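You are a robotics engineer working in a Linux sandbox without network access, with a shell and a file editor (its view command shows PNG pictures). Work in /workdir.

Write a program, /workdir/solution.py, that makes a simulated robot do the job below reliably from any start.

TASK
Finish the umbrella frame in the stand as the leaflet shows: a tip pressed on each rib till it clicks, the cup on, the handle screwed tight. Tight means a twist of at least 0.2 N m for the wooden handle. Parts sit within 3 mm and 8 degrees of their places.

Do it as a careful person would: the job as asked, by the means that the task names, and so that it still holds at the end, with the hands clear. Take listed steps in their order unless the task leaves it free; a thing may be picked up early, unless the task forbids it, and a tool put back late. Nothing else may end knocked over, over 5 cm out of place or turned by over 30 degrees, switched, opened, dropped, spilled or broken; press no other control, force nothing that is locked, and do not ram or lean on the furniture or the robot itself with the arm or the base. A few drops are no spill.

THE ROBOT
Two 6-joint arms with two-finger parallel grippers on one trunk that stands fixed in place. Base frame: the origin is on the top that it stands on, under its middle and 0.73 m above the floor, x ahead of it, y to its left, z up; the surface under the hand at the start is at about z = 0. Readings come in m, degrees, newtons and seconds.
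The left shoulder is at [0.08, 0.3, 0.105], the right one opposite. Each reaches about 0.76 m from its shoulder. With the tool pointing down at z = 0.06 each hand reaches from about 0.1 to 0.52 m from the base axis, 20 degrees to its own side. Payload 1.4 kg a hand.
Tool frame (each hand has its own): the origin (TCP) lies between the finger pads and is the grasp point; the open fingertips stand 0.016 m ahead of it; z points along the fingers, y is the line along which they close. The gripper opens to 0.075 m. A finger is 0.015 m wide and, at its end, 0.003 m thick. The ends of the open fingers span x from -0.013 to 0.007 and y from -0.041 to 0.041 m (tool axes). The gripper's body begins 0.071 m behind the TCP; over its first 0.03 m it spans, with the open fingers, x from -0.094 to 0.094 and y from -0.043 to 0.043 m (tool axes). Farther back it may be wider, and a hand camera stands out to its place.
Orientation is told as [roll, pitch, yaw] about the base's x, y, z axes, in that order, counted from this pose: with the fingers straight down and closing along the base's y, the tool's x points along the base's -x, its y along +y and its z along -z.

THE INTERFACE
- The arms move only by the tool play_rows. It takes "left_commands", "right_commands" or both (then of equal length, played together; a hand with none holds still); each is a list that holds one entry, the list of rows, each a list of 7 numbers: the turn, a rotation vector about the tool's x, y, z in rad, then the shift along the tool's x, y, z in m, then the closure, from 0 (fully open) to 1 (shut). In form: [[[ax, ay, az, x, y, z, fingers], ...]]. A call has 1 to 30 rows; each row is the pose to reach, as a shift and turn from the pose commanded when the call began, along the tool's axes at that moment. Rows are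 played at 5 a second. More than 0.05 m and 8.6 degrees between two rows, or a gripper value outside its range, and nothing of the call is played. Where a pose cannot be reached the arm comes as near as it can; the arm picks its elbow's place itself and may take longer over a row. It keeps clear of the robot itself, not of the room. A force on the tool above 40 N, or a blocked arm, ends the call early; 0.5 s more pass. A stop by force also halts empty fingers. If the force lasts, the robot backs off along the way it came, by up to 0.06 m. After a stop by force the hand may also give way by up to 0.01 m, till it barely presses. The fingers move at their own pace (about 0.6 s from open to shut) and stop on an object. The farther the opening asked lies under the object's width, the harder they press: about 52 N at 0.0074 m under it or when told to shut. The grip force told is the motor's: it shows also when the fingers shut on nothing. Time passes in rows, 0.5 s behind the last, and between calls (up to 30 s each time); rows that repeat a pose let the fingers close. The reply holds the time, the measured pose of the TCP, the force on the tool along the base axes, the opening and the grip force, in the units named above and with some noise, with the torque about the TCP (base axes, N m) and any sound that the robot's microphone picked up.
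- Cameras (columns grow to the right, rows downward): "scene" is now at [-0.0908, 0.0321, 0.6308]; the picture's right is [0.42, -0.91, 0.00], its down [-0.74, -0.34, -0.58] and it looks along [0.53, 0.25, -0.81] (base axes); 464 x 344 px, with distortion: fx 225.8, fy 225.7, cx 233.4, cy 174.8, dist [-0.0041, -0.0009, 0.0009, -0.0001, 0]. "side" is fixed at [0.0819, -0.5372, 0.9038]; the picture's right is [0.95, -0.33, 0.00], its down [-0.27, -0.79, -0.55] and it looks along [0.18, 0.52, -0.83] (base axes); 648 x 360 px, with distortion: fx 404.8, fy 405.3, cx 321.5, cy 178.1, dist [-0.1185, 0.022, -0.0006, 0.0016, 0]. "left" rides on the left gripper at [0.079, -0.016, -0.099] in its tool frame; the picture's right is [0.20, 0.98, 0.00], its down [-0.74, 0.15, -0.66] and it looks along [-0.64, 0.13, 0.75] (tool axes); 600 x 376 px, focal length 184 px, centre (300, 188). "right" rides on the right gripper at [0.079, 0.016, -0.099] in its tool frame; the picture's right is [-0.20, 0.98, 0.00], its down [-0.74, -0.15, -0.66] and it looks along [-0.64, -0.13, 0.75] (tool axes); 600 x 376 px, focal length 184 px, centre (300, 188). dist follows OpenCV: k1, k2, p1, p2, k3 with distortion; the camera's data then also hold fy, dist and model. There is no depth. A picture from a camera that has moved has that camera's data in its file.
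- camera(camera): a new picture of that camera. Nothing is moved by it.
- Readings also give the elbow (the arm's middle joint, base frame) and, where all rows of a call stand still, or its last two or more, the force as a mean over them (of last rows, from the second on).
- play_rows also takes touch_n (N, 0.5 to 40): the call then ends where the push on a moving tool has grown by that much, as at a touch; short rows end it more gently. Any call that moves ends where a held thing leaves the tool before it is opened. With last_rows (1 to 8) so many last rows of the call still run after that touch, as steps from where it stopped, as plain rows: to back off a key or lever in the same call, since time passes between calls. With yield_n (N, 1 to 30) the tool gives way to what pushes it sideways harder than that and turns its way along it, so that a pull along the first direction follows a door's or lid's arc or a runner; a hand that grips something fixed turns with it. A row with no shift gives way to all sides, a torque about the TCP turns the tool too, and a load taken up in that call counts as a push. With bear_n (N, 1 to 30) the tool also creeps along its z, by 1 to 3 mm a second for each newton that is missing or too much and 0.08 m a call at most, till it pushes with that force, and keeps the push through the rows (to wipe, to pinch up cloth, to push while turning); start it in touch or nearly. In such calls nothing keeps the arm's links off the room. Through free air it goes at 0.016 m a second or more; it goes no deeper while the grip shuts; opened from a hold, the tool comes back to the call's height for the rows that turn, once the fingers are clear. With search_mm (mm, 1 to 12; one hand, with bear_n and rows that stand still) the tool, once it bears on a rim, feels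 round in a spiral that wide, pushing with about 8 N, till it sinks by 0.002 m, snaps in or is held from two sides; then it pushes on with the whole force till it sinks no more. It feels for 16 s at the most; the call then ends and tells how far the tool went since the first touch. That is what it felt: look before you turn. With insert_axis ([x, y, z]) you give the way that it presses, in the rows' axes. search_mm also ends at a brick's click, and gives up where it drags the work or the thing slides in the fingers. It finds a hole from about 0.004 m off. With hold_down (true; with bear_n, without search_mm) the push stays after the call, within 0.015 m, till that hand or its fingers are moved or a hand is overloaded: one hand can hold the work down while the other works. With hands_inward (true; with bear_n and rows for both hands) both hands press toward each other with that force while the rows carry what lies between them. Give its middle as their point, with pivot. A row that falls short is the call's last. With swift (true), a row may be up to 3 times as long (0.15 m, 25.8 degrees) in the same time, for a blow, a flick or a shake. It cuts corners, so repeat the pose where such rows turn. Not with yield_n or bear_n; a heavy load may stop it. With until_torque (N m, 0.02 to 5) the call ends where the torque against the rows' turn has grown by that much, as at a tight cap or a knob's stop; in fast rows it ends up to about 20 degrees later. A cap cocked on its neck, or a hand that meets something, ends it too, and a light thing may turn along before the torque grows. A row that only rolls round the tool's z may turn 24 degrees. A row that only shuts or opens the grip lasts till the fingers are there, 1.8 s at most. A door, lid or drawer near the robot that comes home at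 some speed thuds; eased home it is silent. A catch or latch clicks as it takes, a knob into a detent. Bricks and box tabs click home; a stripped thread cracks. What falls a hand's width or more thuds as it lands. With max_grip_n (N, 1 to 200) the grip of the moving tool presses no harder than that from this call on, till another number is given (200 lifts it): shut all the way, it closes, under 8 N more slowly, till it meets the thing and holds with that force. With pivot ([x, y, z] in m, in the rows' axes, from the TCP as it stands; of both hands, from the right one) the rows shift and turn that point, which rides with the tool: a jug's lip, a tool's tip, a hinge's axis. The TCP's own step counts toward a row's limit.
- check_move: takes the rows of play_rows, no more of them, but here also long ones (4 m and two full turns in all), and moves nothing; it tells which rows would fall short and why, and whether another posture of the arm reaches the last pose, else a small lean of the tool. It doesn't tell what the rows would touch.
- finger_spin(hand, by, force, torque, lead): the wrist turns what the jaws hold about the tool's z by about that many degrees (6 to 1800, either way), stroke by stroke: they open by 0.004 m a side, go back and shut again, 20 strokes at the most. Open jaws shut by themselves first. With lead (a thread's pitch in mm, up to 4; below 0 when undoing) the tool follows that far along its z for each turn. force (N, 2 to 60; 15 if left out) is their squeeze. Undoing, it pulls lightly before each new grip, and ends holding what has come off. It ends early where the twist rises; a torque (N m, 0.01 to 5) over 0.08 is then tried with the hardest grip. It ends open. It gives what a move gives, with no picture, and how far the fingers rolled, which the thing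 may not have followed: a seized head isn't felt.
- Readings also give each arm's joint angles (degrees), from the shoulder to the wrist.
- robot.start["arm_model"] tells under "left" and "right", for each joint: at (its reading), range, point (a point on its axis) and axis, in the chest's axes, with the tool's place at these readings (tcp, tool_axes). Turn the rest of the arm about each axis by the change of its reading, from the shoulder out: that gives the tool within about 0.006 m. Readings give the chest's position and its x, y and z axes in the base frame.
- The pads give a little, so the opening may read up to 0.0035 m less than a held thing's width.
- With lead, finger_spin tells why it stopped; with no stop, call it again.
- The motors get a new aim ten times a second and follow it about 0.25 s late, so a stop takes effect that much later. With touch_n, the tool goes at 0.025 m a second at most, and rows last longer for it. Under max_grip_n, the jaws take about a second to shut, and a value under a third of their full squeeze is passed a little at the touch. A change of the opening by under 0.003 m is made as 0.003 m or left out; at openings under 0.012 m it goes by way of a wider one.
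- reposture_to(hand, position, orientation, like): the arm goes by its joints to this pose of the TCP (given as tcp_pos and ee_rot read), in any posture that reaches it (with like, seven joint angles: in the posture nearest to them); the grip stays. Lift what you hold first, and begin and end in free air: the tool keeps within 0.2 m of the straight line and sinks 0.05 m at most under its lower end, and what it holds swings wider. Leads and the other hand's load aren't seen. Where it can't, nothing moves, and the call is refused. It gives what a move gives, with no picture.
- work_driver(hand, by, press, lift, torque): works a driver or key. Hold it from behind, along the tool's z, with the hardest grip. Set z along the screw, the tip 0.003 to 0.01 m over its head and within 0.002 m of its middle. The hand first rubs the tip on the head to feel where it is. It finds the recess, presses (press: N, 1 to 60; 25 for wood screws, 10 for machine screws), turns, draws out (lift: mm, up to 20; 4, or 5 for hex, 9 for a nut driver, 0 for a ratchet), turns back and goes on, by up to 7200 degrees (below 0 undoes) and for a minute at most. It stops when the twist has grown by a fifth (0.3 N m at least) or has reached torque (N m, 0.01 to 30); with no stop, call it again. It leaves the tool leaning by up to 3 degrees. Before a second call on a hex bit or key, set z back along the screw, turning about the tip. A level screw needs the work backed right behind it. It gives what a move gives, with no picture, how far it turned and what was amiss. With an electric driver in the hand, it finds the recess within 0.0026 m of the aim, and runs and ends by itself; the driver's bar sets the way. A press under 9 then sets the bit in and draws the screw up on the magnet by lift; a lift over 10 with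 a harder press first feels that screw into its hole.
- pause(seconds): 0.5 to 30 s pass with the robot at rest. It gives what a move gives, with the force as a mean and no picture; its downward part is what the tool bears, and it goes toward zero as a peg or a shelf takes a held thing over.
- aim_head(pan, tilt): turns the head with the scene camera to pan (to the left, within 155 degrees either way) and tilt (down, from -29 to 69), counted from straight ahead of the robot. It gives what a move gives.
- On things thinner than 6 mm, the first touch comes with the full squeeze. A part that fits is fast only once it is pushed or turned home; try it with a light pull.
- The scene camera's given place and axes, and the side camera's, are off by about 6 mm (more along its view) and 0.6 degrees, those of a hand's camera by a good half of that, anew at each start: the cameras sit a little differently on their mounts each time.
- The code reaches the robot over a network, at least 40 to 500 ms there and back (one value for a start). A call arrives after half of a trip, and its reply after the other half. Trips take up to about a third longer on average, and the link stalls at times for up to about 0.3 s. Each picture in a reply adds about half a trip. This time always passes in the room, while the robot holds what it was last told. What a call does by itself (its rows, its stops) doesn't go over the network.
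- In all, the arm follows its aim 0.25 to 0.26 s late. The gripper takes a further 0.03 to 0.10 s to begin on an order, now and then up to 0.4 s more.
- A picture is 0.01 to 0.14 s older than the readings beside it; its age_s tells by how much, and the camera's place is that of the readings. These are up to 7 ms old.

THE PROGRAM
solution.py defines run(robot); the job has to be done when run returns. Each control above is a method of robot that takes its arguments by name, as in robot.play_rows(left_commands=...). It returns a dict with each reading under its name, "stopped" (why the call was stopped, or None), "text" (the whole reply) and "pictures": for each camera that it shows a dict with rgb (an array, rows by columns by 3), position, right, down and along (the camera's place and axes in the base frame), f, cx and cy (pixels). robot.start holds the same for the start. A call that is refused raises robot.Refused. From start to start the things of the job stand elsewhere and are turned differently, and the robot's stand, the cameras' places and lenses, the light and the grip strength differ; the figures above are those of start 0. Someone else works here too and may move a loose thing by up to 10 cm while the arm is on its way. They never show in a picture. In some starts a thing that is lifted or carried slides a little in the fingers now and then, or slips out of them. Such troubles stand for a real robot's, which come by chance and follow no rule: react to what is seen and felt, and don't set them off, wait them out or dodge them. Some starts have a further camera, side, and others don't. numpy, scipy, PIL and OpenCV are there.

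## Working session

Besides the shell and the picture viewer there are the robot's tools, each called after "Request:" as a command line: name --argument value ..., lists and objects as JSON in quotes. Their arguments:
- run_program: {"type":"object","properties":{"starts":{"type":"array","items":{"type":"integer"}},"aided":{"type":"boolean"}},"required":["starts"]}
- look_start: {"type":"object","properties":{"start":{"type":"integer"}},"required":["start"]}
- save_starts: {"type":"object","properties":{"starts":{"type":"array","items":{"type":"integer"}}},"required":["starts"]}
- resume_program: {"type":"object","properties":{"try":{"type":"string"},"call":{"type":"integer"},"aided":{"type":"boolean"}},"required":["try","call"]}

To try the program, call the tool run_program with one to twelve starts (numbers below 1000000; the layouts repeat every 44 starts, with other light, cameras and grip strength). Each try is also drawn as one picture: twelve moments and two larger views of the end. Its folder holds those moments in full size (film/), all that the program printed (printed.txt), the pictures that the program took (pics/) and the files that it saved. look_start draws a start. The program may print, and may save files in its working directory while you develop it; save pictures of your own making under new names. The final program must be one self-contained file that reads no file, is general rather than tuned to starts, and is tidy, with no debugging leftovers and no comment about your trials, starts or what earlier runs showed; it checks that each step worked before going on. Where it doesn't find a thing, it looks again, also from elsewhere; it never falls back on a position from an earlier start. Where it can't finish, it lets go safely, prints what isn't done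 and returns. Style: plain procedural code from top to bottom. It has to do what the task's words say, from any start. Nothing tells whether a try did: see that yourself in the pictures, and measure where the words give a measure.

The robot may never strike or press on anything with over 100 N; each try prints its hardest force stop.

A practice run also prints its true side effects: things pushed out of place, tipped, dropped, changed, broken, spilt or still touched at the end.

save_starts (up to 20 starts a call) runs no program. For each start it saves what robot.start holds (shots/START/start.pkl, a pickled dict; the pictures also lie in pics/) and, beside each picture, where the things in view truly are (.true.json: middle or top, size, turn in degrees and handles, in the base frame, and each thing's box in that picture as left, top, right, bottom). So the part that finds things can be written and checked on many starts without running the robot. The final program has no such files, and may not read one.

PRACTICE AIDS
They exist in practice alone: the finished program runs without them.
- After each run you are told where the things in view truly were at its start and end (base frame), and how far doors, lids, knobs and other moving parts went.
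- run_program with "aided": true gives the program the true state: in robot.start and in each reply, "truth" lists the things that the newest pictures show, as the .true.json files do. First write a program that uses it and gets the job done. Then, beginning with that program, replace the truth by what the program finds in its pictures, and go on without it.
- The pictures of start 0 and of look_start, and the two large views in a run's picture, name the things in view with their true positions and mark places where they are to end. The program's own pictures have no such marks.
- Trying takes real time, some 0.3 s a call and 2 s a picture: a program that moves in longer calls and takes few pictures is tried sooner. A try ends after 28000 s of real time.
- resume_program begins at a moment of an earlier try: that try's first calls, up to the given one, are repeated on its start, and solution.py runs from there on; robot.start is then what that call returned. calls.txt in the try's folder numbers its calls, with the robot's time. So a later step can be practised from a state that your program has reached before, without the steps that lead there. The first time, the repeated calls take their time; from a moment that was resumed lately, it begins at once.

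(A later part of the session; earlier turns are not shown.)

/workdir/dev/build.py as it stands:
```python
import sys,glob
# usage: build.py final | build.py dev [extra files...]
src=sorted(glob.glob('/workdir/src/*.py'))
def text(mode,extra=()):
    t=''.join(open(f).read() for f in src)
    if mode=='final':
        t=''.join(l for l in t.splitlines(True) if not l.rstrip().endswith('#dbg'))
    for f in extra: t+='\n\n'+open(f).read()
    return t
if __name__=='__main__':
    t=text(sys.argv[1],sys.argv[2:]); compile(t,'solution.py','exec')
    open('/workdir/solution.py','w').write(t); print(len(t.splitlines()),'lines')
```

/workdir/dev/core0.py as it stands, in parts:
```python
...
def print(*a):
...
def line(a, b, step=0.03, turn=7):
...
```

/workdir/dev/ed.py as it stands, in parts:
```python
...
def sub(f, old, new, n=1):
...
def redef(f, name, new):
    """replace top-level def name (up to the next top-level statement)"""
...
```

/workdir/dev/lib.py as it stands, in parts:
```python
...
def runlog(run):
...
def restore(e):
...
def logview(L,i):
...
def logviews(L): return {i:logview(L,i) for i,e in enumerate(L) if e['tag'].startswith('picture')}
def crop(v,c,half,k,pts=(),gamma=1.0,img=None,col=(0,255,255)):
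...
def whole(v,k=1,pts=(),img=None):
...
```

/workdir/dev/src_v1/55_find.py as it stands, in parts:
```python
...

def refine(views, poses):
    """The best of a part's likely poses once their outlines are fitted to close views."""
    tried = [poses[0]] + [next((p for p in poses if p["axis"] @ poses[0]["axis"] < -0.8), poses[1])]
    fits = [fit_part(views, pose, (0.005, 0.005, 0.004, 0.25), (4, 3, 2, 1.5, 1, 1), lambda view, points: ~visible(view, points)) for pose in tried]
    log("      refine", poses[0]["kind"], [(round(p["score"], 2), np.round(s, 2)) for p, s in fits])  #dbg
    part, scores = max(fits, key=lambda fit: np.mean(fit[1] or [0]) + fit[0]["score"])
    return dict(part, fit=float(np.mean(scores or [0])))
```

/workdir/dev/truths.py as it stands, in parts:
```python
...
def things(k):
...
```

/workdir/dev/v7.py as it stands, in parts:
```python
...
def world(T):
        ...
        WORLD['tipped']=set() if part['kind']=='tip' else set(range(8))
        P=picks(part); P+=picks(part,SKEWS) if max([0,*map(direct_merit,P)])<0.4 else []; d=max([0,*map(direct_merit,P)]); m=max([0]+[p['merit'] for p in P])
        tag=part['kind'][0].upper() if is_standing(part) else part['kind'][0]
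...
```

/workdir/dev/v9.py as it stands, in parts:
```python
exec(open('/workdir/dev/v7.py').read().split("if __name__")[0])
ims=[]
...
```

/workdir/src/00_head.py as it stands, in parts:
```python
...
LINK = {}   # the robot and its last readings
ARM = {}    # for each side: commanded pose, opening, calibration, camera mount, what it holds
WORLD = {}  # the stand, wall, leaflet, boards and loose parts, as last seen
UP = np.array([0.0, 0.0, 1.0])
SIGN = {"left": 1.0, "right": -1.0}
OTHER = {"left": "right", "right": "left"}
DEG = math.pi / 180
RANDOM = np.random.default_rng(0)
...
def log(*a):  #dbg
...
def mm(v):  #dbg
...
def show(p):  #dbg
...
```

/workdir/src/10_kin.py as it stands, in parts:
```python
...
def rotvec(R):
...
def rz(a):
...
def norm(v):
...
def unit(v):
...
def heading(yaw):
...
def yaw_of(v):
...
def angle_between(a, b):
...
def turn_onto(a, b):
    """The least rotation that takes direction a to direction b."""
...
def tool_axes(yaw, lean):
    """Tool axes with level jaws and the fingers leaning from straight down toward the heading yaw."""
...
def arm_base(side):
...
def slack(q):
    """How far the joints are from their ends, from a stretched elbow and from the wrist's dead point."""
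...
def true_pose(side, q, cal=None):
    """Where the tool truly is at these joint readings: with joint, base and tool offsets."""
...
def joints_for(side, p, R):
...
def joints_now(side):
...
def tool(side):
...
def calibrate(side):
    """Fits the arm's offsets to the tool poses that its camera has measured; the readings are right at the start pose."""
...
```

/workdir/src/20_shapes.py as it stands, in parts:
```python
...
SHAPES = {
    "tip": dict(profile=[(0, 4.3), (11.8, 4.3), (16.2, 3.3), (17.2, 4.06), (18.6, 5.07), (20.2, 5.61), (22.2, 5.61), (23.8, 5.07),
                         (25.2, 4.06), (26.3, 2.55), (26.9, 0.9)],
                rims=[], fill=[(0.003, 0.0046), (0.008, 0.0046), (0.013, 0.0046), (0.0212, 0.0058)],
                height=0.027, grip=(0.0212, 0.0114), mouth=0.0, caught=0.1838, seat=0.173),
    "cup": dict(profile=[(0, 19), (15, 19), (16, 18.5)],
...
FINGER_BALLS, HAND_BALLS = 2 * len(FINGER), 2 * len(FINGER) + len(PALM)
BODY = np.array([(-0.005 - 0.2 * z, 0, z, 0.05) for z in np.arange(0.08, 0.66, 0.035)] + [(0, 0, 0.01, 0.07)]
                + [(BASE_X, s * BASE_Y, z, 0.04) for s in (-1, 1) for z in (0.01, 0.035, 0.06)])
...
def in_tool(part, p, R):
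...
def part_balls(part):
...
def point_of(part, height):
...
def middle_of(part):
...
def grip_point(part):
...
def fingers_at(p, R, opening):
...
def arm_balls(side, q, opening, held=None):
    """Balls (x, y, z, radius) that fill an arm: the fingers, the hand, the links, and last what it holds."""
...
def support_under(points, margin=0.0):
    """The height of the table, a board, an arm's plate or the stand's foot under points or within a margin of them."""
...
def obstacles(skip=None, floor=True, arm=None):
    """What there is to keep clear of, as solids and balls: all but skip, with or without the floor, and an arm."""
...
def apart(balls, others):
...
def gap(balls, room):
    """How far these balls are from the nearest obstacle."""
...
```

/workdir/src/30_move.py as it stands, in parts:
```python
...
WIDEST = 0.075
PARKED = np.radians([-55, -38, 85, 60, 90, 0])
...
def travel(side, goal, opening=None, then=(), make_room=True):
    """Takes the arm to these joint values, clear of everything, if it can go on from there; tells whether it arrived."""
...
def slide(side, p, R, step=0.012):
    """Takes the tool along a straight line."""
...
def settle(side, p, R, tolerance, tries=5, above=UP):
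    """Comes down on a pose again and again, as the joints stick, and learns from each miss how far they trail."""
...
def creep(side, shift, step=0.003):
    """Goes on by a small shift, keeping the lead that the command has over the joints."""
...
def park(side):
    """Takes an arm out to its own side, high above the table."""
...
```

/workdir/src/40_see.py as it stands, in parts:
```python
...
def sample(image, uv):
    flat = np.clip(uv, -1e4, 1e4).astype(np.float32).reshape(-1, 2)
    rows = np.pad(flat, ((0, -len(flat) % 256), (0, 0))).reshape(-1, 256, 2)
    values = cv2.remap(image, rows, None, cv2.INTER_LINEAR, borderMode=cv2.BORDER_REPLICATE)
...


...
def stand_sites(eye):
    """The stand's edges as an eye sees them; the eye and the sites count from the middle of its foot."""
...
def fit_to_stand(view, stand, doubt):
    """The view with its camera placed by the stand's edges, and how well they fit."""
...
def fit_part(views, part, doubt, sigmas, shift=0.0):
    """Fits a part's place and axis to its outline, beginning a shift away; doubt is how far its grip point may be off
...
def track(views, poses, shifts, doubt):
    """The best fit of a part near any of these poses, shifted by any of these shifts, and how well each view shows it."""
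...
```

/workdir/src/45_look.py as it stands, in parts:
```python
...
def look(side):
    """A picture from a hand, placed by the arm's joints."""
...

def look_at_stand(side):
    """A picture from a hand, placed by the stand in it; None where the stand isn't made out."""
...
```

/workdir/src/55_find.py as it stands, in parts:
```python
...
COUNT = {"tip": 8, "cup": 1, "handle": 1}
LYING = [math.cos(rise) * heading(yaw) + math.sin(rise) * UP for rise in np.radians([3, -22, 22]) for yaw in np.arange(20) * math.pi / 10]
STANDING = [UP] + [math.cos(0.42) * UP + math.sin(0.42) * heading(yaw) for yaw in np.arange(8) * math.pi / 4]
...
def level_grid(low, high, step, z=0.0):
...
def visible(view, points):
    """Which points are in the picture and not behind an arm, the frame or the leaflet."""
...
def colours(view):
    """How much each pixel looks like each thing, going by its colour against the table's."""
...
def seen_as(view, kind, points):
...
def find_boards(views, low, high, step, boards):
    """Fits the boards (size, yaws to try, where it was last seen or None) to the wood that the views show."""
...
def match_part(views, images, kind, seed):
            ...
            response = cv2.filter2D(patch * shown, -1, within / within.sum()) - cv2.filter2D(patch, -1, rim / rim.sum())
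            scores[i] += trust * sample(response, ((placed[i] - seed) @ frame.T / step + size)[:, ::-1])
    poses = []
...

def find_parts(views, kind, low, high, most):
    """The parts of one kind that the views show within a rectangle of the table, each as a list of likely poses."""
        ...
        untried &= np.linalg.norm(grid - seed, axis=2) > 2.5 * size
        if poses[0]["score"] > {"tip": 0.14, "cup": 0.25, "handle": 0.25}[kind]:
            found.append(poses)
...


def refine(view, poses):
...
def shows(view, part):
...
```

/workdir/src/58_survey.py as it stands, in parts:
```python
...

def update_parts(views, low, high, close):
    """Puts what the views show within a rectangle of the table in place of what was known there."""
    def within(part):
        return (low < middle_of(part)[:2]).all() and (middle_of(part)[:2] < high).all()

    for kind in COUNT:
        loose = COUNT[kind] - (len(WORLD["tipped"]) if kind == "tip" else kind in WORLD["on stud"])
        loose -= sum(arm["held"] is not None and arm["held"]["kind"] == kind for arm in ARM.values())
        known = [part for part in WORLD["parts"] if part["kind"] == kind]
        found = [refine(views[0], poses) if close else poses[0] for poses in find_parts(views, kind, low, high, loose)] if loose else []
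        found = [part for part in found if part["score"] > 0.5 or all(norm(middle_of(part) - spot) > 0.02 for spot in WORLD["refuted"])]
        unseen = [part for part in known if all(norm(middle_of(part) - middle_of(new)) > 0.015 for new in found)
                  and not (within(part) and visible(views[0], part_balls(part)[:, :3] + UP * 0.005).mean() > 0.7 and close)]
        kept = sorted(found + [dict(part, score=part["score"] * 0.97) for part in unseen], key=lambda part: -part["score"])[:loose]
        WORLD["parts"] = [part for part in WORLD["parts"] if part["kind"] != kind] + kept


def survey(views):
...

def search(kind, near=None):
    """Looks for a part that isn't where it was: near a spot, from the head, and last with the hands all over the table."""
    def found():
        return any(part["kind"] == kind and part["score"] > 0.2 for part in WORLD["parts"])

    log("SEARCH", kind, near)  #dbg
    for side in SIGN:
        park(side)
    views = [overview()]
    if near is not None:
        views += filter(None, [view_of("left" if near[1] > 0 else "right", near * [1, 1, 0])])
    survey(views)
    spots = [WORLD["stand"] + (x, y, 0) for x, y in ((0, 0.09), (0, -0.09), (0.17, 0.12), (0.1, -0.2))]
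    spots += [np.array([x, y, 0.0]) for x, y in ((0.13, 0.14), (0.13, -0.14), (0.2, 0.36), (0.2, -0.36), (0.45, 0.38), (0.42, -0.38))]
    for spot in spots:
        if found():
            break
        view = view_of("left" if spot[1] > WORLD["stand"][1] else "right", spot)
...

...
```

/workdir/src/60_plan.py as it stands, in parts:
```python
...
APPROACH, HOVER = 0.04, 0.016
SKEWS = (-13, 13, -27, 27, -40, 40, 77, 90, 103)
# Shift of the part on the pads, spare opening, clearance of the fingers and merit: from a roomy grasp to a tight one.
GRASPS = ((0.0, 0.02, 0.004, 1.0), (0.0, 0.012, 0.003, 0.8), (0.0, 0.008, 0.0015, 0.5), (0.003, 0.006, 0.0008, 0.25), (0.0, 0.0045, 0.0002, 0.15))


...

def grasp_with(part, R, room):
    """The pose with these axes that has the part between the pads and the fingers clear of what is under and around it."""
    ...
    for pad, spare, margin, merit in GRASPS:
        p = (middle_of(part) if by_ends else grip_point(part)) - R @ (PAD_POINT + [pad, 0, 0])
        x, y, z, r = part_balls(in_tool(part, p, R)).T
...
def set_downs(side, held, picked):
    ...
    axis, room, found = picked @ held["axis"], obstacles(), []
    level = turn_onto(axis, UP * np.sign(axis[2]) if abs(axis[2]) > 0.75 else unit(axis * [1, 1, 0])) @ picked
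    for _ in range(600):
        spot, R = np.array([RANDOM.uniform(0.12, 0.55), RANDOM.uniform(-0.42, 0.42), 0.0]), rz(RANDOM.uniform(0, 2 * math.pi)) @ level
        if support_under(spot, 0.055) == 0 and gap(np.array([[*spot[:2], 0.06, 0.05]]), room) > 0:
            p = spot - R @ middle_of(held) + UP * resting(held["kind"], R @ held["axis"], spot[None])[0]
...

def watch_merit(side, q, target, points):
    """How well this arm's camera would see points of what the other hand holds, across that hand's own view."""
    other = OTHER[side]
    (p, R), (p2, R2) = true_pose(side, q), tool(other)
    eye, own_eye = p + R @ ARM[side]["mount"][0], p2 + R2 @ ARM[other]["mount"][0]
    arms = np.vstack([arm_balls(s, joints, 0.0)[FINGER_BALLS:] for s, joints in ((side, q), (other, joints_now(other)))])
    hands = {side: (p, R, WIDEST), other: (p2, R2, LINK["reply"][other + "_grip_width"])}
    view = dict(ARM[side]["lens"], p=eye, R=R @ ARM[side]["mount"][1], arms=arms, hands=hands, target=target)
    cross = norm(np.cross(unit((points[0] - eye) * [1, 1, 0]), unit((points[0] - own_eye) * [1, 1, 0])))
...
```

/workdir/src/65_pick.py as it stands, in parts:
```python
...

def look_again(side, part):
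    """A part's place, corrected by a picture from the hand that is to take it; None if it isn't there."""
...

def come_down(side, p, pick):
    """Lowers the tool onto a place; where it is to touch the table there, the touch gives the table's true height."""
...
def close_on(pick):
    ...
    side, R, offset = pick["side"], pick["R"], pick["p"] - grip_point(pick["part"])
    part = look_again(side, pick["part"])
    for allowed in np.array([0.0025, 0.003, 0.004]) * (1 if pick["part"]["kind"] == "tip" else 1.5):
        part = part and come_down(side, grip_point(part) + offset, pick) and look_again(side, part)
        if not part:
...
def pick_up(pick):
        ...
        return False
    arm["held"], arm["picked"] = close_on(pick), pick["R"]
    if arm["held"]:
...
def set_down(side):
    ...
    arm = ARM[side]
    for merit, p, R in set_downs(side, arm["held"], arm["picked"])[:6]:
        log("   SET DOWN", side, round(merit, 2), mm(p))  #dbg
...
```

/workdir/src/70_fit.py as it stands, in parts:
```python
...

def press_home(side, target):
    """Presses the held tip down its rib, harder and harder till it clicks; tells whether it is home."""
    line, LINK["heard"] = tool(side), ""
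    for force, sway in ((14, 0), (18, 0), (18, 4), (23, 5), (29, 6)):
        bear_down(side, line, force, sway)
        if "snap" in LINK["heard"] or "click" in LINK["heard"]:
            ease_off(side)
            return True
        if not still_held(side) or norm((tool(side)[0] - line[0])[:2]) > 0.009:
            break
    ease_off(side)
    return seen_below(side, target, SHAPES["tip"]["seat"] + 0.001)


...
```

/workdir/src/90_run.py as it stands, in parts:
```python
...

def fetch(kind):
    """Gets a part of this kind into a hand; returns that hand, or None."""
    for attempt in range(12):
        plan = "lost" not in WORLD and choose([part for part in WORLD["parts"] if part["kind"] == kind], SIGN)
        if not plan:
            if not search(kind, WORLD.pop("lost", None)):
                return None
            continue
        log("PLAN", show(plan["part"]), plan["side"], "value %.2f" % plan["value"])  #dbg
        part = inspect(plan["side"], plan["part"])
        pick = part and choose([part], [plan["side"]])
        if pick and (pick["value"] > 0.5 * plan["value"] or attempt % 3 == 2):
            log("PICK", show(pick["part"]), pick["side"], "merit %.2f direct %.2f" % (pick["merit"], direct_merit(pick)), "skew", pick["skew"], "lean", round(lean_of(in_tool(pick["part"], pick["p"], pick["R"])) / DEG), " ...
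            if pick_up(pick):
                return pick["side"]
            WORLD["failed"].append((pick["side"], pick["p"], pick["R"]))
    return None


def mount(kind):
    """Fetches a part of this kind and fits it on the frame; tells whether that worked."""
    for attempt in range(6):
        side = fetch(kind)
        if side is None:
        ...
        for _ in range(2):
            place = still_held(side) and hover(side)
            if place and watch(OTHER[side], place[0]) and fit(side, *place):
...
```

```bash
cd /workdir/dev && cat > /tmp/e1.py <<'E'
import sys; sys.path.insert(0,'/workdir/dev')
from ed import sub, redef

# ---- perception
sub('55_find.py', '''for rise in np.radians([3, -22, 22]) for yaw''', '''for rise in np.radians([3, -22, 22, -55]) for yaw''')
sub('55_find.py', '''            scores[i] += trust * sample(response, ((placed[i] - seed) @ frame.T / step + size)[:, ::-1])''',
'''            response = (response + cv2.dilate(response, np.ones((5, 5), np.uint8))) / 2
            scores[i] += trust * sample(response, ((placed[i] - seed) @ frame.T / step + size)[:, ::-1])''')
sub('55_find.py', '''        if poses[0]["score"] > {"tip": 0.14, "cup": 0.25, "handle": 0.25}[kind]:''',
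'''        if poses[0]["score"] > {"tip": 0.15, "cup": 0.25, "handle": 0.25}[kind] and on_table(views, seed):''')
sub('55_find.py', '''def find_parts(views, kind, low, high, most):''', '''def on_table(views, spot):
    """Whether the table or a board shows on both sides of a spot."""
    ring = spot * [1, 1, 0] + 0.045 * np.array(LYING[:20])
    shown = np.max([visible(view, ring) * np.maximum(seen_as(view, "table", ring), seen_as(view, "board", ring)) for view in views], 0)
    return np.minimum(shown[:10], shown[10:]).max() > 0.4


def find_parts(views, kind, low, high, most):''')
redef('55_find.py', 'refine', '''def refine(views, poses):
    """The better of a part's likeliest pose and the one that points the other way, once fitted to the close views that show it."""
    fits = []
    for part in (poses[0], next((pose for pose in poses if pose["axis"] @ poses[0]["axis"] < -0.8), poses[1])):
        tilt = 0.2 if 0.1 < abs(part["axis"][2]) < 0.95 else 0.02
        each = [fit_part([view], part, (0.005, 0.0005, tilt, 0.2), (4, 3, 2, 1.5, 1, 1)) for view in views]
        weights = np.array([scores[0] for _, scores in each]) ** 2 + 1e-6
        axis, middle = (weights @ [read(fit) for fit, _ in each] / weights.sum() for read in (lambda fit: fit["axis"], middle_of))
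        part = dict(part, axis=unit(axis), base=middle - unit(axis) * SHAPES[part["kind"]]["height"] / 2)
        fits.append((math.sqrt(weights.mean()) + part["score"], part))
        part["fit"] = math.sqrt(weights.mean())  #dbg
    log("      refine", poses[0]["kind"], [(round(p["score"], 2), round(s - p["score"], 2)) for s, p in fits])  #dbg
    return max(fits, key=lambda fit: fit[0])[1]
''')

redef('58_survey.py', 'update_parts', '''def update_parts(views, low, high, close):
    """Puts what the views show within a rectangle of the table in place of what was known there; distant views only cast doubt."""
    def in_sight(part):
        within = (low < middle_of(part)[:2]).all() and (middle_of(part)[:2] < high).all()
        return within and any(visible(view, part_balls(part)[:, :3] + UP * 0.005).mean() > 0.7 for view in views)

    for kind in COUNT:
        loose = COUNT[kind] - (len(WORLD["tipped"]) if kind == "tip" else kind in WORLD["on stud"])
        loose -= sum(arm["held"] is not None and arm["held"]["kind"] == kind for arm in ARM.values())
        found = [refine(views, poses) if close else poses[0] for poses in find_parts(views, kind, low, high, loose)] if loose else []
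        found = [part for part in found if part["score"] > 0.5 or all(norm(middle_of(part) - spot) > 0.02 for spot in WORLD["refuted"])]
        unseen = [part for part in WORLD["parts"] if part["kind"] == kind and all(norm(middle_of(part) - middle_of(new)) > 0.015 for new in found)]
        found += [dict(part, score=part["score"] * (0.5 if in_sight(part) else 1)) for part in unseen if not (close and in_sight(part))]
        WORLD["parts"] = [part for part in WORLD["parts"] if part["kind"] != kind] + sorted(found, key=lambda part: -part["score"])[:loose]
''')
redef('58_survey.py', 'inspect', '''def inspect(part, side):
    """Renews what is known around a part by two looks from above; returns the part as it is now, or None if it is gone."""
    spot = middle_of(part)
    views = views_of(spot, 2, side)
    if not views:
        return part
    for i, board in enumerate(WORLD["boards"]):
        if (np.abs((spot - board["centre"]) @ rz(board["yaw"]))[:2] - np.array(board["size"]) / 2).max() < 0.04:
            tried = (board["size"], board["yaw"] + np.radians(np.arange(-5, 5.1, 1)), board)
            WORLD["boards"][i] = find_boards(views, board["centre"][:2] - 0.14, board["centre"][:2] + 0.14, 0.0015, [tried])[0]
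            log("   board moved", mm(WORLD["boards"][i]["centre"] - board["centre"]), round((WORLD["boards"][i]["yaw"] - board["yaw"]) / DEG))  #dbg
    update_parts(views, spot[:2] - 0.075, spot[:2] + 0.075, close=True)
    near = [other for other in WORLD["parts"] if other["kind"] == part["kind"] and norm(middle_of(other) - spot) < 0.03]
    if not near:
        WORLD["refuted"].append(spot)
        WORLD["lost"] = spot
    return min(near, key=lambda other: norm(middle_of(other) - spot), default=None)
''')
redef('58_survey.py', 'view_of', '''def views_of(spot, count, favoured=None):
    """Pictures of a spot on the table from above and from directions well apart, by whichever hand gets a good look."""
    def cost(option):
        return option[0] + sum(0.5 * max(0.0, 0.65 - angle_between(option[3], spot - view["p"])) for view in views)

    room, options, views = obstacles(), [], []
    for side, turn, lean, height, short in itertools.product(SIGN, (0, -0.6, 0.6, -1.2, 1.2), (-0.4, 0, 0.4), (0.1, 0.16, 0.24), (-0.03, 0.02, 0.08, 0.16)):
        yaw = yaw_of(spot - arm_base(side)) + turn
        q = joints_for(side, spot - short * heading(yaw) + UP * height, tool_axes(yaw, lean))
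        if comfort(side, q, WIDEST, room) >= 0.8:
            view = view_from(side, q, PARKED)
            sight = spot - view["p"]
            if angle_between(sight, view["R"][:, 2]) < 36 * DEG:
                hidden = 1 - visible(view, spot + UP * 0.005 + 0.012 * np.array(LYING[:20:4])).mean()
                options.append((norm(sight) + 0.15 * angle_between(sight, -UP) + 0.4 * hidden + 0.05 * (side != favoured) + 0.03 * RANDOM.random(),
                                side, q, sight))
    for _ in range(count + 3):
        if options and len(views) < count:
            options.sort(key=cost)
            _, side, q, _ = options.pop(0)
            if norm((tool(OTHER[side])[0] - spot)[:2]) < 0.2:
                park(OTHER[side])
            if travel(side, q, WIDEST):
                views.append(look(side))
    return views
''')
redef('58_survey.py', 'search', '''def search(kind, near=None):
    """Looks for a part that isn't where it was: near a spot, from the head, and last with the hands all over the table."""
    def found():
        return any(part["kind"] == kind and part["score"] > 0.2 for part in WORLD["parts"])

    log("SEARCH", kind, near)  #dbg
    views = [] if near is None else views_of(near * [1, 1, 0], 2)
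    for side in SIGN:
        park(side)
    survey([overview()] + views)
    spots = [WORLD["stand"] + (x, y, 0) for x, y in ((0, 0.09), (0, -0.09), (0.17, 0.12), (0.1, -0.2))]
    spots += [np.array([x, y, 0.0]) for x, y in ((0.13, 0.14), (0.13, -0.14), (0.2, 0.36), (0.2, -0.36), (0.45, 0.38), (0.42, -0.38))]
    for spot in spots:
        if not found():
            update_parts(views_of(spot, 1), spot[:2] - 0.2, spot[:2] + 0.2, close=False)
    return found()
''')
sub('45_look.py', '''def look_at_stand(side):''', '''def view_from(side, q, other_q):
    """The view, without its picture, that a hand's camera would have with both arms at these joint values."""
    joints, widths = {side: q, OTHER[side]: other_q}, {side: WIDEST, OTHER[side]: LINK["reply"][OTHER[side] + "_grip_width"]}
    p, R = true_pose(side, q)
    return dict(ARM[side]["lens"], p=p + R @ ARM[side]["mount"][0], R=R @ ARM[side]["mount"][1],
                arms=np.vstack([arm_balls(each, joints[each], 0.0)[FINGER_BALLS:] for each in SIGN]),
                hands={each: (*true_pose(each, joints[each]), widths[each]) for each in SIGN})


def look_at_stand(side):''')
redef('60_plan.py', 'watch_merit', '''def watch_merit(side, q, target, points):
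    """How well this arm's camera would see points of what the other hand holds, across that hand's own view."""
    view = dict(view_from(side, q, joints_now(OTHER[side])), target=target)
    eye, (p, R) = view["p"], tool(OTHER[side])
    cross = norm(np.cross(unit((points[0] - eye) * [1, 1, 0]), unit((points[0] - p - R @ ARM[OTHER[side]]["mount"][0]) * [1, 1, 0])))
    stand = visible(view, stand_sites(eye - WORLD["stand"])[::4, :3] + WORLD["stand"] + unit(eye - WORLD["stand"]) * 0.02).mean()
    return visible(view, points).mean() ** 2 * min(1.0, stand / 0.6) ** 2 * (0.3 + 0.7 * cross) * 0.16 / max(norm(points[0] - eye), 0.16)
''')
sub('20_shapes.py', '[(0, 0, 0.01, 0.07)]', '[(0, 0, 0.0, 0.056)]')
E
python3 /tmp/e1.py; cat ed.py
```

```text
# helper for edits: from ed import sub, cut
def sub(f, old, new, n=1):
    p='/workdir/src/'+f; s=open(p).read()
    assert s.count(old)==n, (f, s.count(old), old[:60])
    open(p,'w').write(s.replace(old,new))
def redef(f, name, new):
    """replace top-level def name (up to the next top-level statement)"""
    import re
    p='/workdir/src/'+f; s=open(p).read()
    m=re.search(r'^(@functools.cache\n)?def %s\(.*?(?=^\n\n\S|\Z)'%name, s, re.S|re.M)
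    assert m, name
    new=new.strip('\n')
    if new: s=s[:m.start()]+new+'\n'+s[m.end():]
    else: s=s[:m.start()]+s[m.end()+2:] if m.end()<len(s) else s[:m.start()].rstrip('\n')+'\n'
    open(p,'w').write(s)
```

```bash
cd /workdir/dev && cat > /tmp/e2.py <<'E'
import sys; sys.path.insert(0,'/workdir/dev')
from ed import sub, redef
sub('60_plan.py', '''SKEWS = (-13, 13, -27, 27, -40, 40, 77, 90, 103)
''', '''# Turn of the jaws from square across a part, and the share of its grip's height at which they take it.
# The usual hold comes first; the last ones take it by its ends or by its shank, which serves only to lay it elsewhere.
HOLDS = [(skew, 1.0) for skew in (0, -13, 13, -27, 27, -40, 40, -54, 54, 66, 78, 90, 102, 114)] + [(skew, 0.3) for skew in (0, -27, 27)]
''')
sub('60_plan.py', '''GRASPS = ((0.0, 0.02, 0.004, 1.0), (0.0, 0.012, 0.003, 0.8), (0.0, 0.008, 0.0015, 0.5), (0.003, 0.006, 0.0008, 0.25), (0.0, 0.0045, 0.0002, 0.15))''',
'''GRASPS = ((0.0, 0.02, 0.004, 1.0), (0.0, 0.012, 0.003, 0.8), (0.0, 0.008, 0.0015, 0.5), (0.003, 0.006, 0.0008, 0.25),
          (0.0, 0.0045, 0.0002, 0.12), (0.0045, 0.006, -0.0005, 0.05))''')
sub('60_plan.py', 'def grasp_with(part, R, room):', 'def grasp_with(part, share, R, room):')
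sub('60_plan.py', '''(middle_of(part) if by_ends else grip_point(part))''', '''(middle_of(part) if by_ends else point_of(part, share * SHAPES[part["kind"]]["grip"][0]))''')
redef('60_plan.py', 'picks', '''def picks(part, holds=HOLDS[:1]):
    """The ways in which the arms can pick a part up."""
    around, room, found = obstacles(part, floor=False), obstacles(part), []
    for skew, share, R, liking in [(*hold, *axes) for hold in holds for axes in grasp_axes(part, hold[0])]:
        sides = [side for side in SIGN if slack(joints_for(side, grip_point(part), R)) > 0 and (share == 1 or not is_standing(part))]
        grasp = sides and grasp_with(part, share, R, around)
        for side in sides if grasp else ():
            low = comfort(side, joints_for(side, grasp["p"], R), grasp["opening"], room, fingers=False)
            for back in (UP, unit(UP * 0.3 - R[:, 2])) if low > 0 else ():
                high = comfort(side, joints_for(side, grasp["p"] + back * APPROACH, R), grasp["opening"], room)
                if high > 0 and gap(fingers_at(grasp["p"] + back * 0.015, R, grasp["opening"]), around) > 0:
                    failures = sum(s == side and norm(p - grasp["p"]) < 0.015 and norm(rotvec(axes.T @ R)) < 17 * DEG
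                                   for s, p, axes in WORLD["failed"])
                    merit = liking * (1 - abs(math.sin(2 * skew * DEG)) * 0.6) * (0.1 + min(low, high, grasp["merit"])) * 0.3 ** failures
                    found.append(dict(grasp, part=part, side=side, back=back, skew=skew if share == 1 else 90, merit=merit))
                    break
    return found
''')
redef('60_plan.py', 'choose', '''def choose(parts):
    """The best pick among these parts: one that leads straight to the frame if there is a fair one, and standing parts first."""
    found = []
    for part in parts:
        for holds in (HOLDS[:1], HOLDS[1:]):
            options = [dict(pick, value=max(direct_merit(pick), 0.2 * pick["merit"])) for pick in picks(part, holds)]
            found += options
            if any(pick["value"] > 0.5 for pick in options):
                break
    return max(found, default=None, key=lambda pick: pick["value"] * (1 + 3 * is_standing(pick["part"])) * min(1.0, pick["part"]["score"] / 0.4) ** 4)


def pushes(part):
    """Ways to push a part into the open with the shut fingers: merit, arm, tool axes, first and last place, the best first."""
    room, balls, middle, ways, found = obstacles(part), part_balls(part), middle_of(part), [], []
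    floor = float(support_under(balls[:, :3]).min())
    for way in map(heading, np.arange(12) * math.pi / 6):
        course = middle * [1, 1, 0] + np.outer((0.015, 0.03, 0.045, 0.06), way) + UP * (floor + 0.005)
        if gap(np.c_[course, np.full(4, 0.002)], room) > 0:
            above = np.array([[*course[-1, :2], 0.06, 0.0]])
            reach = min(norm(course[-1] - arm_base(side)) for side in SIGN)
            ways.append((min(gap(above, room), apart(above, BODY)) / 0.06 - 4 * abs(reach - 0.33) + 0.2 * RANDOM.random(), way))
    for yaw, lean, spin in itertools.product(np.radians(np.arange(0, 360, 20)), (0, 0.4, 0.75, 1.0), np.arange(4) * math.pi / 2):
        R = tool_axes(yaw, lean) @ rz(spin)
        fingers = fingers_at(0 * UP, R, 0.0)
        lowest = fingers[(fingers[:, 2] - fingers[:, 3]).argmin()]
        at = middle * [1, 1, 0] - lowest[:3] + UP * (floor + lowest[3] + 0.002)
        sides = [side for side in SIGN if slack(joints_for(side, at, R)) > 0]
        for openness, way in ways if sides else ():
            first = next(p for p in at - np.outer(np.arange(0.008, 0.2, 0.003), way) if apart(fingers + np.r_[p, 0], balls) > 0.004)
            stops = [first + UP * APPROACH, first, first + way * 0.025, first + way * 0.05]
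            for side in sides if min(gap(fingers + np.r_[p, 0], room) for p in stops) > 0.001 else ():
                merit = min(comfort(side, joints_for(side, p, R), 0.0, room, fingers=False) for p in stops)
                if merit > 0:
                    found.append((openness + 0.5 * merit - 0.3 * lean - 10 * norm(first - at), side, R, first, stops[-1]))
    return sorted(found, key=lambda f: -f[0])
''')
sub('60_plan.py', '''    level = turn_onto(axis, UP * np.sign(axis[2]) if abs(axis[2]) > 0.75 else unit(axis * [1, 1, 0])) @ picked
    for _ in range(600):
        spot, R = np.array([RANDOM.uniform(0.12, 0.55), RANDOM.uniform(-0.42, 0.42), 0.0]), rz(RANDOM.uniform(0, 2 * math.pi)) @ level
''', '''    level = turn_onto(axis, UP if axis[2] > 0.75 else unit(axis * [1, 1, 0])) @ picked
    for tried in range(900):
        if tried == 600 and found:
            break
        spot = np.array([RANDOM.uniform(0.12, 0.55), RANDOM.uniform(-0.42, 0.42), 0.0])
        R = rz(RANDOM.uniform(0, 2 * math.pi)) @ (level if tried < 600 else picked)
''')

# ---- picking
redef('65_pick.py', 'look_again', '''def look_again(side, part, reach):
    """A part's place across the line of sight, corrected by a picture from the hand that is to take it; None if it isn't there."""
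    view = look(side)
    axes = turn_onto(UP, middle_of(part) - view["p"])
    across = level_grid((-reach, -reach), (reach * 1.01, reach * 1.01), 0.001).reshape(-1, 3) @ axes.T
    found, scores = track([view], [part], across, (0.002, 0.002, 0.02, 0.1))
    found["base"] = found["base"] - axes[:, 2] * (axes[:, 2] @ (grip_point(found) - grip_point(part)))
    log("      again", show(found), np.round(scores, 2), round(shows(view, found), 2), "moved", mm(grip_point(found) - grip_point(part)))  #dbg
    return found if scores[0] > 0.08 and shows(view, found) > 0.2 else None
''')
redef('65_pick.py', 'come_down', '''def come_down(side, p, R, back, touches):
    """Lowers the tool onto a place; where it is to touch the table there, the touch gives the table's true height."""
    if not (slide(side, p + back * 0.024, R) and settle(side, p + back * 0.012, R, 0.001, 4, back)
            and creep(side, p - tool(side)[0] - UP * 0.006 * touches)):
        return False
    short = tool(side)[0][2] - p[2]
    log("      come down", touches, mm(tool(side)[0] - p), LINK["reply"][side + "_wrist_force"])  #dbg
    if touches and short > -0.004:
        if short < 0.008:
            ARM[side]["cal"][8] -= short
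        return creep(side, UP * 0.8 * (0.006 + short))
    return True
''')
sub('65_pick.py', 'part = look_again(side, pick["part"])', 'part = look_again(side, pick["part"], 0.01)')
sub('65_pick.py', 'come_down(side, grip_point(part) + offset, pick) and look_again(side, part)', 'come_down(side, grip_point(part) + offset, R, pick["back"], pick["touches"]) and look_again(side, part, 0.005)')
sub('65_pick.py', '''arm["held"], arm["picked"] = close_on(pick), pick["R"]''', '''arm["held"], arm["picked"] = close_on(pick), pick''')
sub('65_pick.py', '''set_downs(side, arm["held"], arm["picked"])''', '''set_downs(side, arm["held"], arm["picked"]["R"])''')
open('/workdir/src/65_pick.py','a').write('''

def nudge(part):
    """Pushes a part that the fingers can't get round a little way into the open; tells whether that was done."""
    for merit, side, R, first, last in pushes(part)[:6]:
        log("NUDGE", show(part), side, round(merit, 2), mm(last - first))  #dbg
        if travel(side, joints_for(side, first + UP * APPROACH, R), 0.0, [joints_for(side, p, R) for p in (first, last)]):
            if come_down(side, first - UP * 0.002, R, UP, True) and slide(side, last, R, step=0.005):
                part["base"] = part["base"] + 0.8 * (last - first)
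            slide(side, tool(side)[0] + UP * APPROACH, R)
            calibrate(side)
            return True
    return False
''')

redef('90_run.py', 'fetch', '''def fetch(kind):
    """Gets a part of this kind into a hand; returns that hand, or None."""
    misses = 0
    for attempt in range(16):
        if "lost" in WORLD or all(part["kind"] != kind for part in WORLD["parts"]):
            if not search(kind, WORLD.pop("lost", None)):
                return None
        parts = [part for part in WORLD["parts"] if part["kind"] == kind]
        plan = choose(parts) or dict(part=parts[attempt % len(parts)], side=None, value=0.0)
        log("PLAN", show(plan["part"]), plan["side"], "value %.2f" % plan["value"])  #dbg
        part = inspect(plan["part"], plan["side"])
        pick = part and choose([part])
        on_peg = part and kind == "tip" and is_standing(part)
        if part and not on_peg and (not pick or misses > 2) and nudge(part):
            misses = 0
        elif pick and (pick["value"] > 0.5 * plan["value"] or attempt % 3 == 2):
            log("PICK", show(pick["part"]), pick["side"], "merit %.2f direct %.2f" % (pick["merit"], direct_merit(pick)), "skew", pick["skew"], "lean", round(lean_of(in_tool(pick["part"], pick["p"], pick["R"])) / DEG), "open", mm(pick["opening"]), "back", pick["back"][2] == 1)  #dbg
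            if pick_up(pick):
                return pick["side"]
            WORLD["failed"].append((pick["side"], pick["p"], pick["R"]))
            misses += 1
    return None
''')
sub('90_run.py', 'place = still_held(side) and hover(side)', 'place = still_held(side) and abs(ARM[side]["picked"]["skew"]) < 45 and hover(side)')

redef('70_fit.py', 'press_home', '''def press_home(side, target):
    """Presses the held tip down its rib, harder and harder till it clicks or is seen to be home; tells whether it is."""
    line, LINK["heard"] = tool(side), ""
    for force, sway in ((18, 0), (20, 4), (24, 5), (29, 6)):
        bear_down(side, line, force, sway)
        astray = norm((tool(side)[0] - line[0])[:2]) > 0.009
        ease_off(side)
        if "snap" in LINK["heard"] or "click" in LINK["heard"] or seen_below(side, target, SHAPES["tip"]["seat"] + 0.0015):
            return True
        if astray or not still_held(side):
            break
    return False
''')
E
python3 /tmp/e2.py; cd ..; sed -i 's/P+=picks(part,SKEWS)/P+=picks(part,HOLDS[1:])/' dev/v7.py; cat > dev/v10.py <<'E'
# hard spots with all yaws
exec(open('/workdir/dev/v8.py').read().split("if __name__")[0])
cases=[(0,174,170),(1,108,273),(7,272,169),(8,471,171),(10,555,38),(15,626,-1),(30,231,269),(31,364,99),(32,63,43),(25,37,92),(3,376,-211)]
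for k,x,y in cases[int(sys.argv[1])::2]:
    world(things(k)); c=np.array([x,y,5])/1000; part=min(WORLD['parts'],key=lambda p:norm(middle_of(p)-c)); out=[]; t0=time.time()
    for yaw in range(0,360,30):
        a=heading(yaw*DEG)*math.cos(0.05)+UP*0.05; part.update(axis=a,base=c-a*0.0135)
        if gap(part_balls(part)+[0,0,0.002,0],obstacles(part))<-0.001: out.append('  x  '); continue
        p=choose([part])
        if p: out.append('%.2f%s'%(p['merit'],'d' if direct_merit(p)>0.2*p['merit'] else ' '))
        else:
            P=pushes(part); out.append('P%-4d'%len(P))
    print(k,' '.join(out),round(time.time()-t0),flush=True)
E
(python3 dev/v10.py 0 > /tmp/a.txt & python3 dev/v10.py 1 > /tmp/b.txt; wait; cat /tmp/a.txt /tmp/b.txt)
```

```text
Traceback (most recent call last):
Traceback (most recent call last):
  File "/workdir/dev/v10.py", line 2, in <module>
    exec(open('/workdir/dev/v8.py').read().split("if __name__")[0])
    ~~~~^^^^^^^^^^^^^^^^^^^^^^^^^^^^^^^^^^^^^^^^^^^^^^^^^^^^^^^^^^^
  File "/workdir/dev/v10.py", line 2, in <module>
    exec(open('/workdir/dev/v8.py').read().split("if __name__")[0])
    ~~~~^^^^^^^^^^^^^^^^^^^^^^^^^^^^^^^^^^^^^^^^^^^^^^^^^^^^^^^^^^^
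  File "<string>", line 1
    exec(open('/workdir/dev/v7.py').read().split("
                                                 ^
SyntaxError: unterminated string literal (detected at line 1)
  File "<string>", line 1
    exec(open('/workdir/dev/v7.py').read().split("
                                                 ^
SyntaxError: unterminated string literal (detected at line 1)
```

```bash
cd /workdir; sed -i "2s/.*/exec(open('\/workdir\/dev\/v7.py').read().split('if __name__')[0])/" dev/v10.py; (python3 dev/v10.py 0 > /tmp/a.txt & python3 dev/v10.py 1 > /tmp/b.txt; wait; cat /tmp/a.txt /tmp/b.txt)
```

```text
0 0.88  0.90  0.60  0.19d 0.42d 0.58d   x   0.90d 0.44d 0.88  0.49  0.52  8
7 0.44  0.28d 0.30d 0.56  0.26  0.40  0.30  0.11d 0.52d 0.62d 0.08d 0.40  8
10 0.48  0.35  0.27d 0.53d 0.22d 0.21  0.45  0.22  0.27  0.53  0.24  0.21  3
30   x     x     x   P31     x     x     x     x     x   P33     x     x   2
32 0.18d 0.35d 0.20d 0.15d 0.08d 0.17  0.19  0.39  0.20  0.21  0.24  0.16d 10
3 P9      x     x     x     x   P9    P8      x     x     x     x   0.07d 3
1   x     x   P0    P0    P0    0.22    x   P0    P0    P0    P0      x   10
8 0.04d 0.19  0.21  0.34d 0.20d 0.32  0.52  0.25  0.18  0.35  0.25  0.09d 5
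15 0.31  0.15  0.16  0.20d 0.22  0.26  0.43  0.06d 0.24  0.38  0.22  0.36  1
31 0.07d   x     x     x   0.06d P7    P6    0.09    x     x   P7    P7    6
25 0.48d 0.26d 0.49d 0.21d 0.45d 0.52d 0.23d 0.38  0.33  0.38  0.25d 0.49d 9
```

```bash
cd /workdir; python3 dev/build.py dev; cat > /tmp/t.py <<'E'
exec(open('/workdir/dev/lib.py').read())
L=runlog('033_start3'); 
for pair,c in (((240,245),(340,194,13)),((209,204),(412,41,25))):
    vs=[logview(L,i) for i in pair if L[i]['tag'].startswith('picture')]
    restore(L[pair[0]]); LINK['reply']=[e for e in L[:pair[0]] if e['tag']=='move'][-1]
    c=np.array(c)/1000; t0=time.time()
    update_parts(vs,c[:2]-0.075,c[:2]+0.075,True)
    for p in WORLD['parts']: print(len(vs),show(p))
    print(time.time()-t0)
def travel(side,q,o): print('travel',side,np.degrees(q).round()); LAST[:]=[view_from(side,q,PARKED)]; return True
def look(side): print(mm(LAST[0]['p']-c), angle_between(LAST[0]['p']-c,UP)/DEG); return LAST[0]
def park(s): print('park',s)
LAST=[]
for c in ([0.34,0.194,0.013],[0.556,-0.096,0.005],[0.376,-0.211,0.005],[0.108,0.273,0.005],[0.063,0.043,0.005]):
    c=np.array(c); t0=time.time(); v=views_of(c,2,'right'); print(angle_between(v[0]['p']-c,v[1]['p']-c)/DEG, time.time()-t0)
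E
python3 /tmp/t.py
```

```text
2053 lines
      refine tip [(0.61, 0.39), (0.36, 0.14)]
2 tip [433. 143.   5.] yaw 139 tilt 86 score 0.66 fit 0.27 err None
2 tip [341. 199.  13.] yaw 170 tilt 0 score 0.61 fit 0.39 err None
2 tip [560. -96.   5.] yaw -18 tilt 87 score 0.56 fit 0.00 err None
2 tip [236.  80.   5.] yaw 126 tilt 87 score 0.54 fit 0.00 err None
2 tip [ 380. -212.    8.] yaw -54 tilt 112 score 0.39 fit 0.00 err None
2 cup [ 275. -120.    8.] yaw 0 tilt 0 score 0.49 fit 0.00 err None
2 handle [573. 531.  15.] yaw 180 tilt 87 score 0.23 fit 0.00 err None
0.3543062210083008Traceback (most recent call last):
  File "/tmp/t.py", line 7, in <module>
    update_parts(vs,c[:2]-0.075,c[:2]+0.075,True)
    ~~~~~~~~~~~~^^^^^^^^^^^^^^^^^^^^^^^^^^^^^^^^^
  File "/workdir/src/58_survey.py", line 14, in update_parts
    found = [refine(views, poses) if close else poses[0] for poses in find_parts(views, kind, low, high, loose)] if loose else []
             ~~~~~~^^^^^^^^^^^^^^
  File "/workdir/src/55_find.py", line 215, in refine
    each = [fit_part([view], part, (0.005, 0.0005, tilt, 0.2), (4, 3, 2, 1.5, 1, 1)) for view in views]
            ~~~~~~~~^^^^^^^^^^^^^^^^^^^^^^^^^^^^^^^^^^^^^^^^^^^^^^^^^^^^^^^^^^^^^^^^
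  File "/workdir/src/40_see.py", line 237, in fit_part
    found.append((view, sites[:, :3] - point, *measure(view, sites, sigma)))
                                               ~~~~~~~^^^^^^^^^^^^^^^^^^^^
  File "/workdir/src/40_see.py", line 76, in measure
    profile = sum(sample(view["rgb"], grid + k * along) for k in (-1, 0, 1)) / 3
              ~~~^^^^^^^^^^^^^^^^^^^^^^^^^^^^^^^^^^^^^^^^^^^^^^^^^^^^^^^^^^^
  File "/workdir/src/40_see.py", line 76, in <genexpr>
    profile = sum(sample(view["rgb"], grid + k * along) for k in (-1, 0, 1)) / 3
                  ~~~~~~^^^^^^^^^^^^^^^^^^^^^^^^^^^^^^^
  File "/workdir/src/40_see.py", line 50, in sample
    values = cv2.remap(image, rows, None, cv2.INTER_LINEAR, borderMode=cv2.BORDER_REPLICATE)
cv2.error: OpenCV(4.12.0) /io/opencv/modules/imgproc/src/imgwarp.cpp:1703: error: (-215:Assertion failed) !_map1.empty() in function 'remap'
```

```bash
cd /workdir; python3 - <<'E'
import sys; sys.path.insert(0,'/workdir/dev')
from ed import sub
sub('40_see.py','(0, -len(flat) % 256)','(0, 256 - len(flat) % 256)')
E
python3 /tmp/t.py | tail -n 42 | cut -c1-100; grep -E "  part " runs/033_start3/log.txt | head -n 10
```

```text
      refine tip [(0.61, 0.39), (0.36, 0.14)]
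2 tip [433. 143.   5.] yaw 139 tilt 86 score 0.66 fit 0.27 err None
2 tip [341. 199.  13.] yaw 170 tilt 0 score 0.61 fit 0.39 err None
2 tip [560. -96.   5.] yaw -18 tilt 87 score 0.56 fit 0.00 err None
2 tip [236.  80.   5.] yaw 126 tilt 87 score 0.54 fit 0.00 err None
2 tip [ 380. -212.    8.] yaw -54 tilt 112 score 0.39 fit 0.00 err None
2 cup [ 275. -120.    8.] yaw 0 tilt 0 score 0.49 fit 0.00 err None
2 handle [573. 531.  15.] yaw 180 tilt 87 score 0.23 fit 0.00 err None
0.325793981552124
      refine tip [(0.81, 0.24), (0.32, 0.2)]
2 tip [413.  41.  25.] yaw 158 tilt 1 score 0.81 fit 0.24 err None
2 tip [433. 143.   5.] yaw 139 tilt 86 score 0.73 fit 0.27 err None
2 tip [560. -96.   5.] yaw -18 tilt 87 score 0.61 fit 0.00 err None
2 tip [236.  80.   5.] yaw 126 tilt 87 score 0.59 fit 0.00 err None
2 tip [ 380. -212.    8.] yaw -54 tilt 112 score 0.43 fit 0.00 err None
2 cup [ 275. -120.    8.] yaw 0 tilt 0 score 0.53 fit 0.00 err None
2 handle [573. 531.  15.] yaw 180 tilt 87 score 0.25 fit 0.00 err None
0.33937549591064453
travel left [ 26.   8.  99.  73.  91. -67.]
[-16.7  96.6 194.5] 26.747659286315674
travel left [19. 10. 97. 73. 91. 30.]
[-90.3 -38.2 194.5] 26.747659286315685
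41.28619469420719 0.06131744384765625
[42 52s]   part tip [366. 100.  26.] yaw 0 tilt 0 score 0.78 fit 0.00 err [ 0.5  0.7 -0.5] 0
[42 52s]   part tip [366.  41.  26.] yaw 0 tilt 0 score 0.67 fit 0.00 err [ 0.5  1.3 -0.5] 0
[42 52s]   part tip [560. -96.   5.] yaw -18 tilt 87 score 0.67 fit 0.00 err [ 0.9 -0.1  0.1] 85
[42 52s]   part tip [236.  80.   5.] yaw 126 tilt 87 score 0.64 fit 0.00 err [-0.1  0.3  0.2] 85
[42 52s]   part tip [417.  42.  26.] yaw 0 tilt 0 score 0.62 fit 0.00 err [ 1.5  1.9 -0.5] 0
[42 52s]   part tip [ 380. -212.    8.] yaw -54 tilt 112 score 0.47 fit 0.00 err [ 0.3 -0.9  3.5] 85
[42 52s]   part tip [437. 142.   5.] yaw -72 tilt 87 score 0.47 fit 0.00 err [0.3 0.7 0.1] 86
[42 52s]   part tip [416. 101.  26.] yaw 0 tilt 0 score 0.32 fit 0.00 err [ 0.9  1.3 -0.5] 0
[42 52s]   part cup [ 275. -120.    8.] yaw 0 tilt 0 score 0.58 fit 0.00 err [-0.3  0.3  0. ] 0
[42 52s]   part handle [573. 531.  15.] yaw 180 tilt 87 score 0.27 fit 0.00 err [114.1 819.1  -0. ] 87Traceback (most recent call last):
  File "/tmp/t.py", line 15, in <module>
    c=np.array(c); t0=time.time(); v=views_of(c,2,'right'); print(angle_between(v[0]['p']-c,v[1]['p']-c)/DEG, time.time()-t0)
                                                                                ~^^^
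IndexError: list index out of range
```

```bash
cd /workdir; cat > /tmp/t.py <<'E'
exec(open('/workdir/dev/lib.py').read())
L=runlog('033_start3'); V=logviews(L[:43]); print([(i,v['cam']) for i,v in V.items()])
restore(L[44]); LINK['reply']=L[41]
v=V[42]; v=fit_to_stand(v,WORLD['stand'],(0.007,0.011))[0]
c=np.array([0.459,-0.288,0.015])
ims=[crop(v,c,40,5),crop(v,c,40,5,img=np.dstack([colours(v)['handle']]*3)*255)]
for i in (35,38):
    if i in V: ims.append(crop(V[i],c,40,5))
print(visible(v,c[None]), [ (round(p['score'],2),mm(middle_of(p))) for p in match_part([v],[colours(v)['handle']],'handle',c)[:3]])
cv2.imwrite('/workdir/dev/a.png',np.vstack([np.hstack(ims[:2]),cv2.resize(whole(v),(800,593))]))
spot=np.array([0.556,-0.096,0.005]); room=obstacles(); n=0
for side, turn, lean, height, short in itertools.product(SIGN, (0, -0.6, 0.6, -1.2, 1.2), (-0.4, 0, 0.4), (0.1, 0.16, 0.24), (-0.03, 0.02, 0.08, 0.16)):
        yaw = yaw_of(spot - arm_base(side)) + turn
        q = joints_for(side, spot - short * heading(yaw) + UP * height, tool_axes(yaw, lean))
        cf=comfort(side, q, WIDEST, room)
        if cf>0.2:
            view=view_from(side,q,PARKED); print(side,turn,lean,height,short,round(cf,2),round(angle_between(spot-view['p'],view['R'][:,2])/DEG),visible(view,spot[None]))
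E
python3 /tmp/t.py | cut -c1-300 | head -n 40
```

```text
[(3, 'left'), (7, 'right'), (10, 'scene'), (14, 'left'), (17, 'left'), (20, 'left'), (26, 'right'), (29, 'right'), (32, 'right'), (35, 'right'), (38, 'right'), (42, 'scene')]
[ True] [(0.67, array([ 463.4, -292.4,   14.9])), (0.65, array([ 463.4, -292.4,   14.9])), (0.6, array([ 463.4, -292.4,   14.9]))]
left 0 0.4 0.16 0.16 0.51 13 [ True]
right 0 0.4 0.16 0.08 0.54 24 [ True]
right 0.6 0.4 0.16 0.16 0.48 14 [ True]
```

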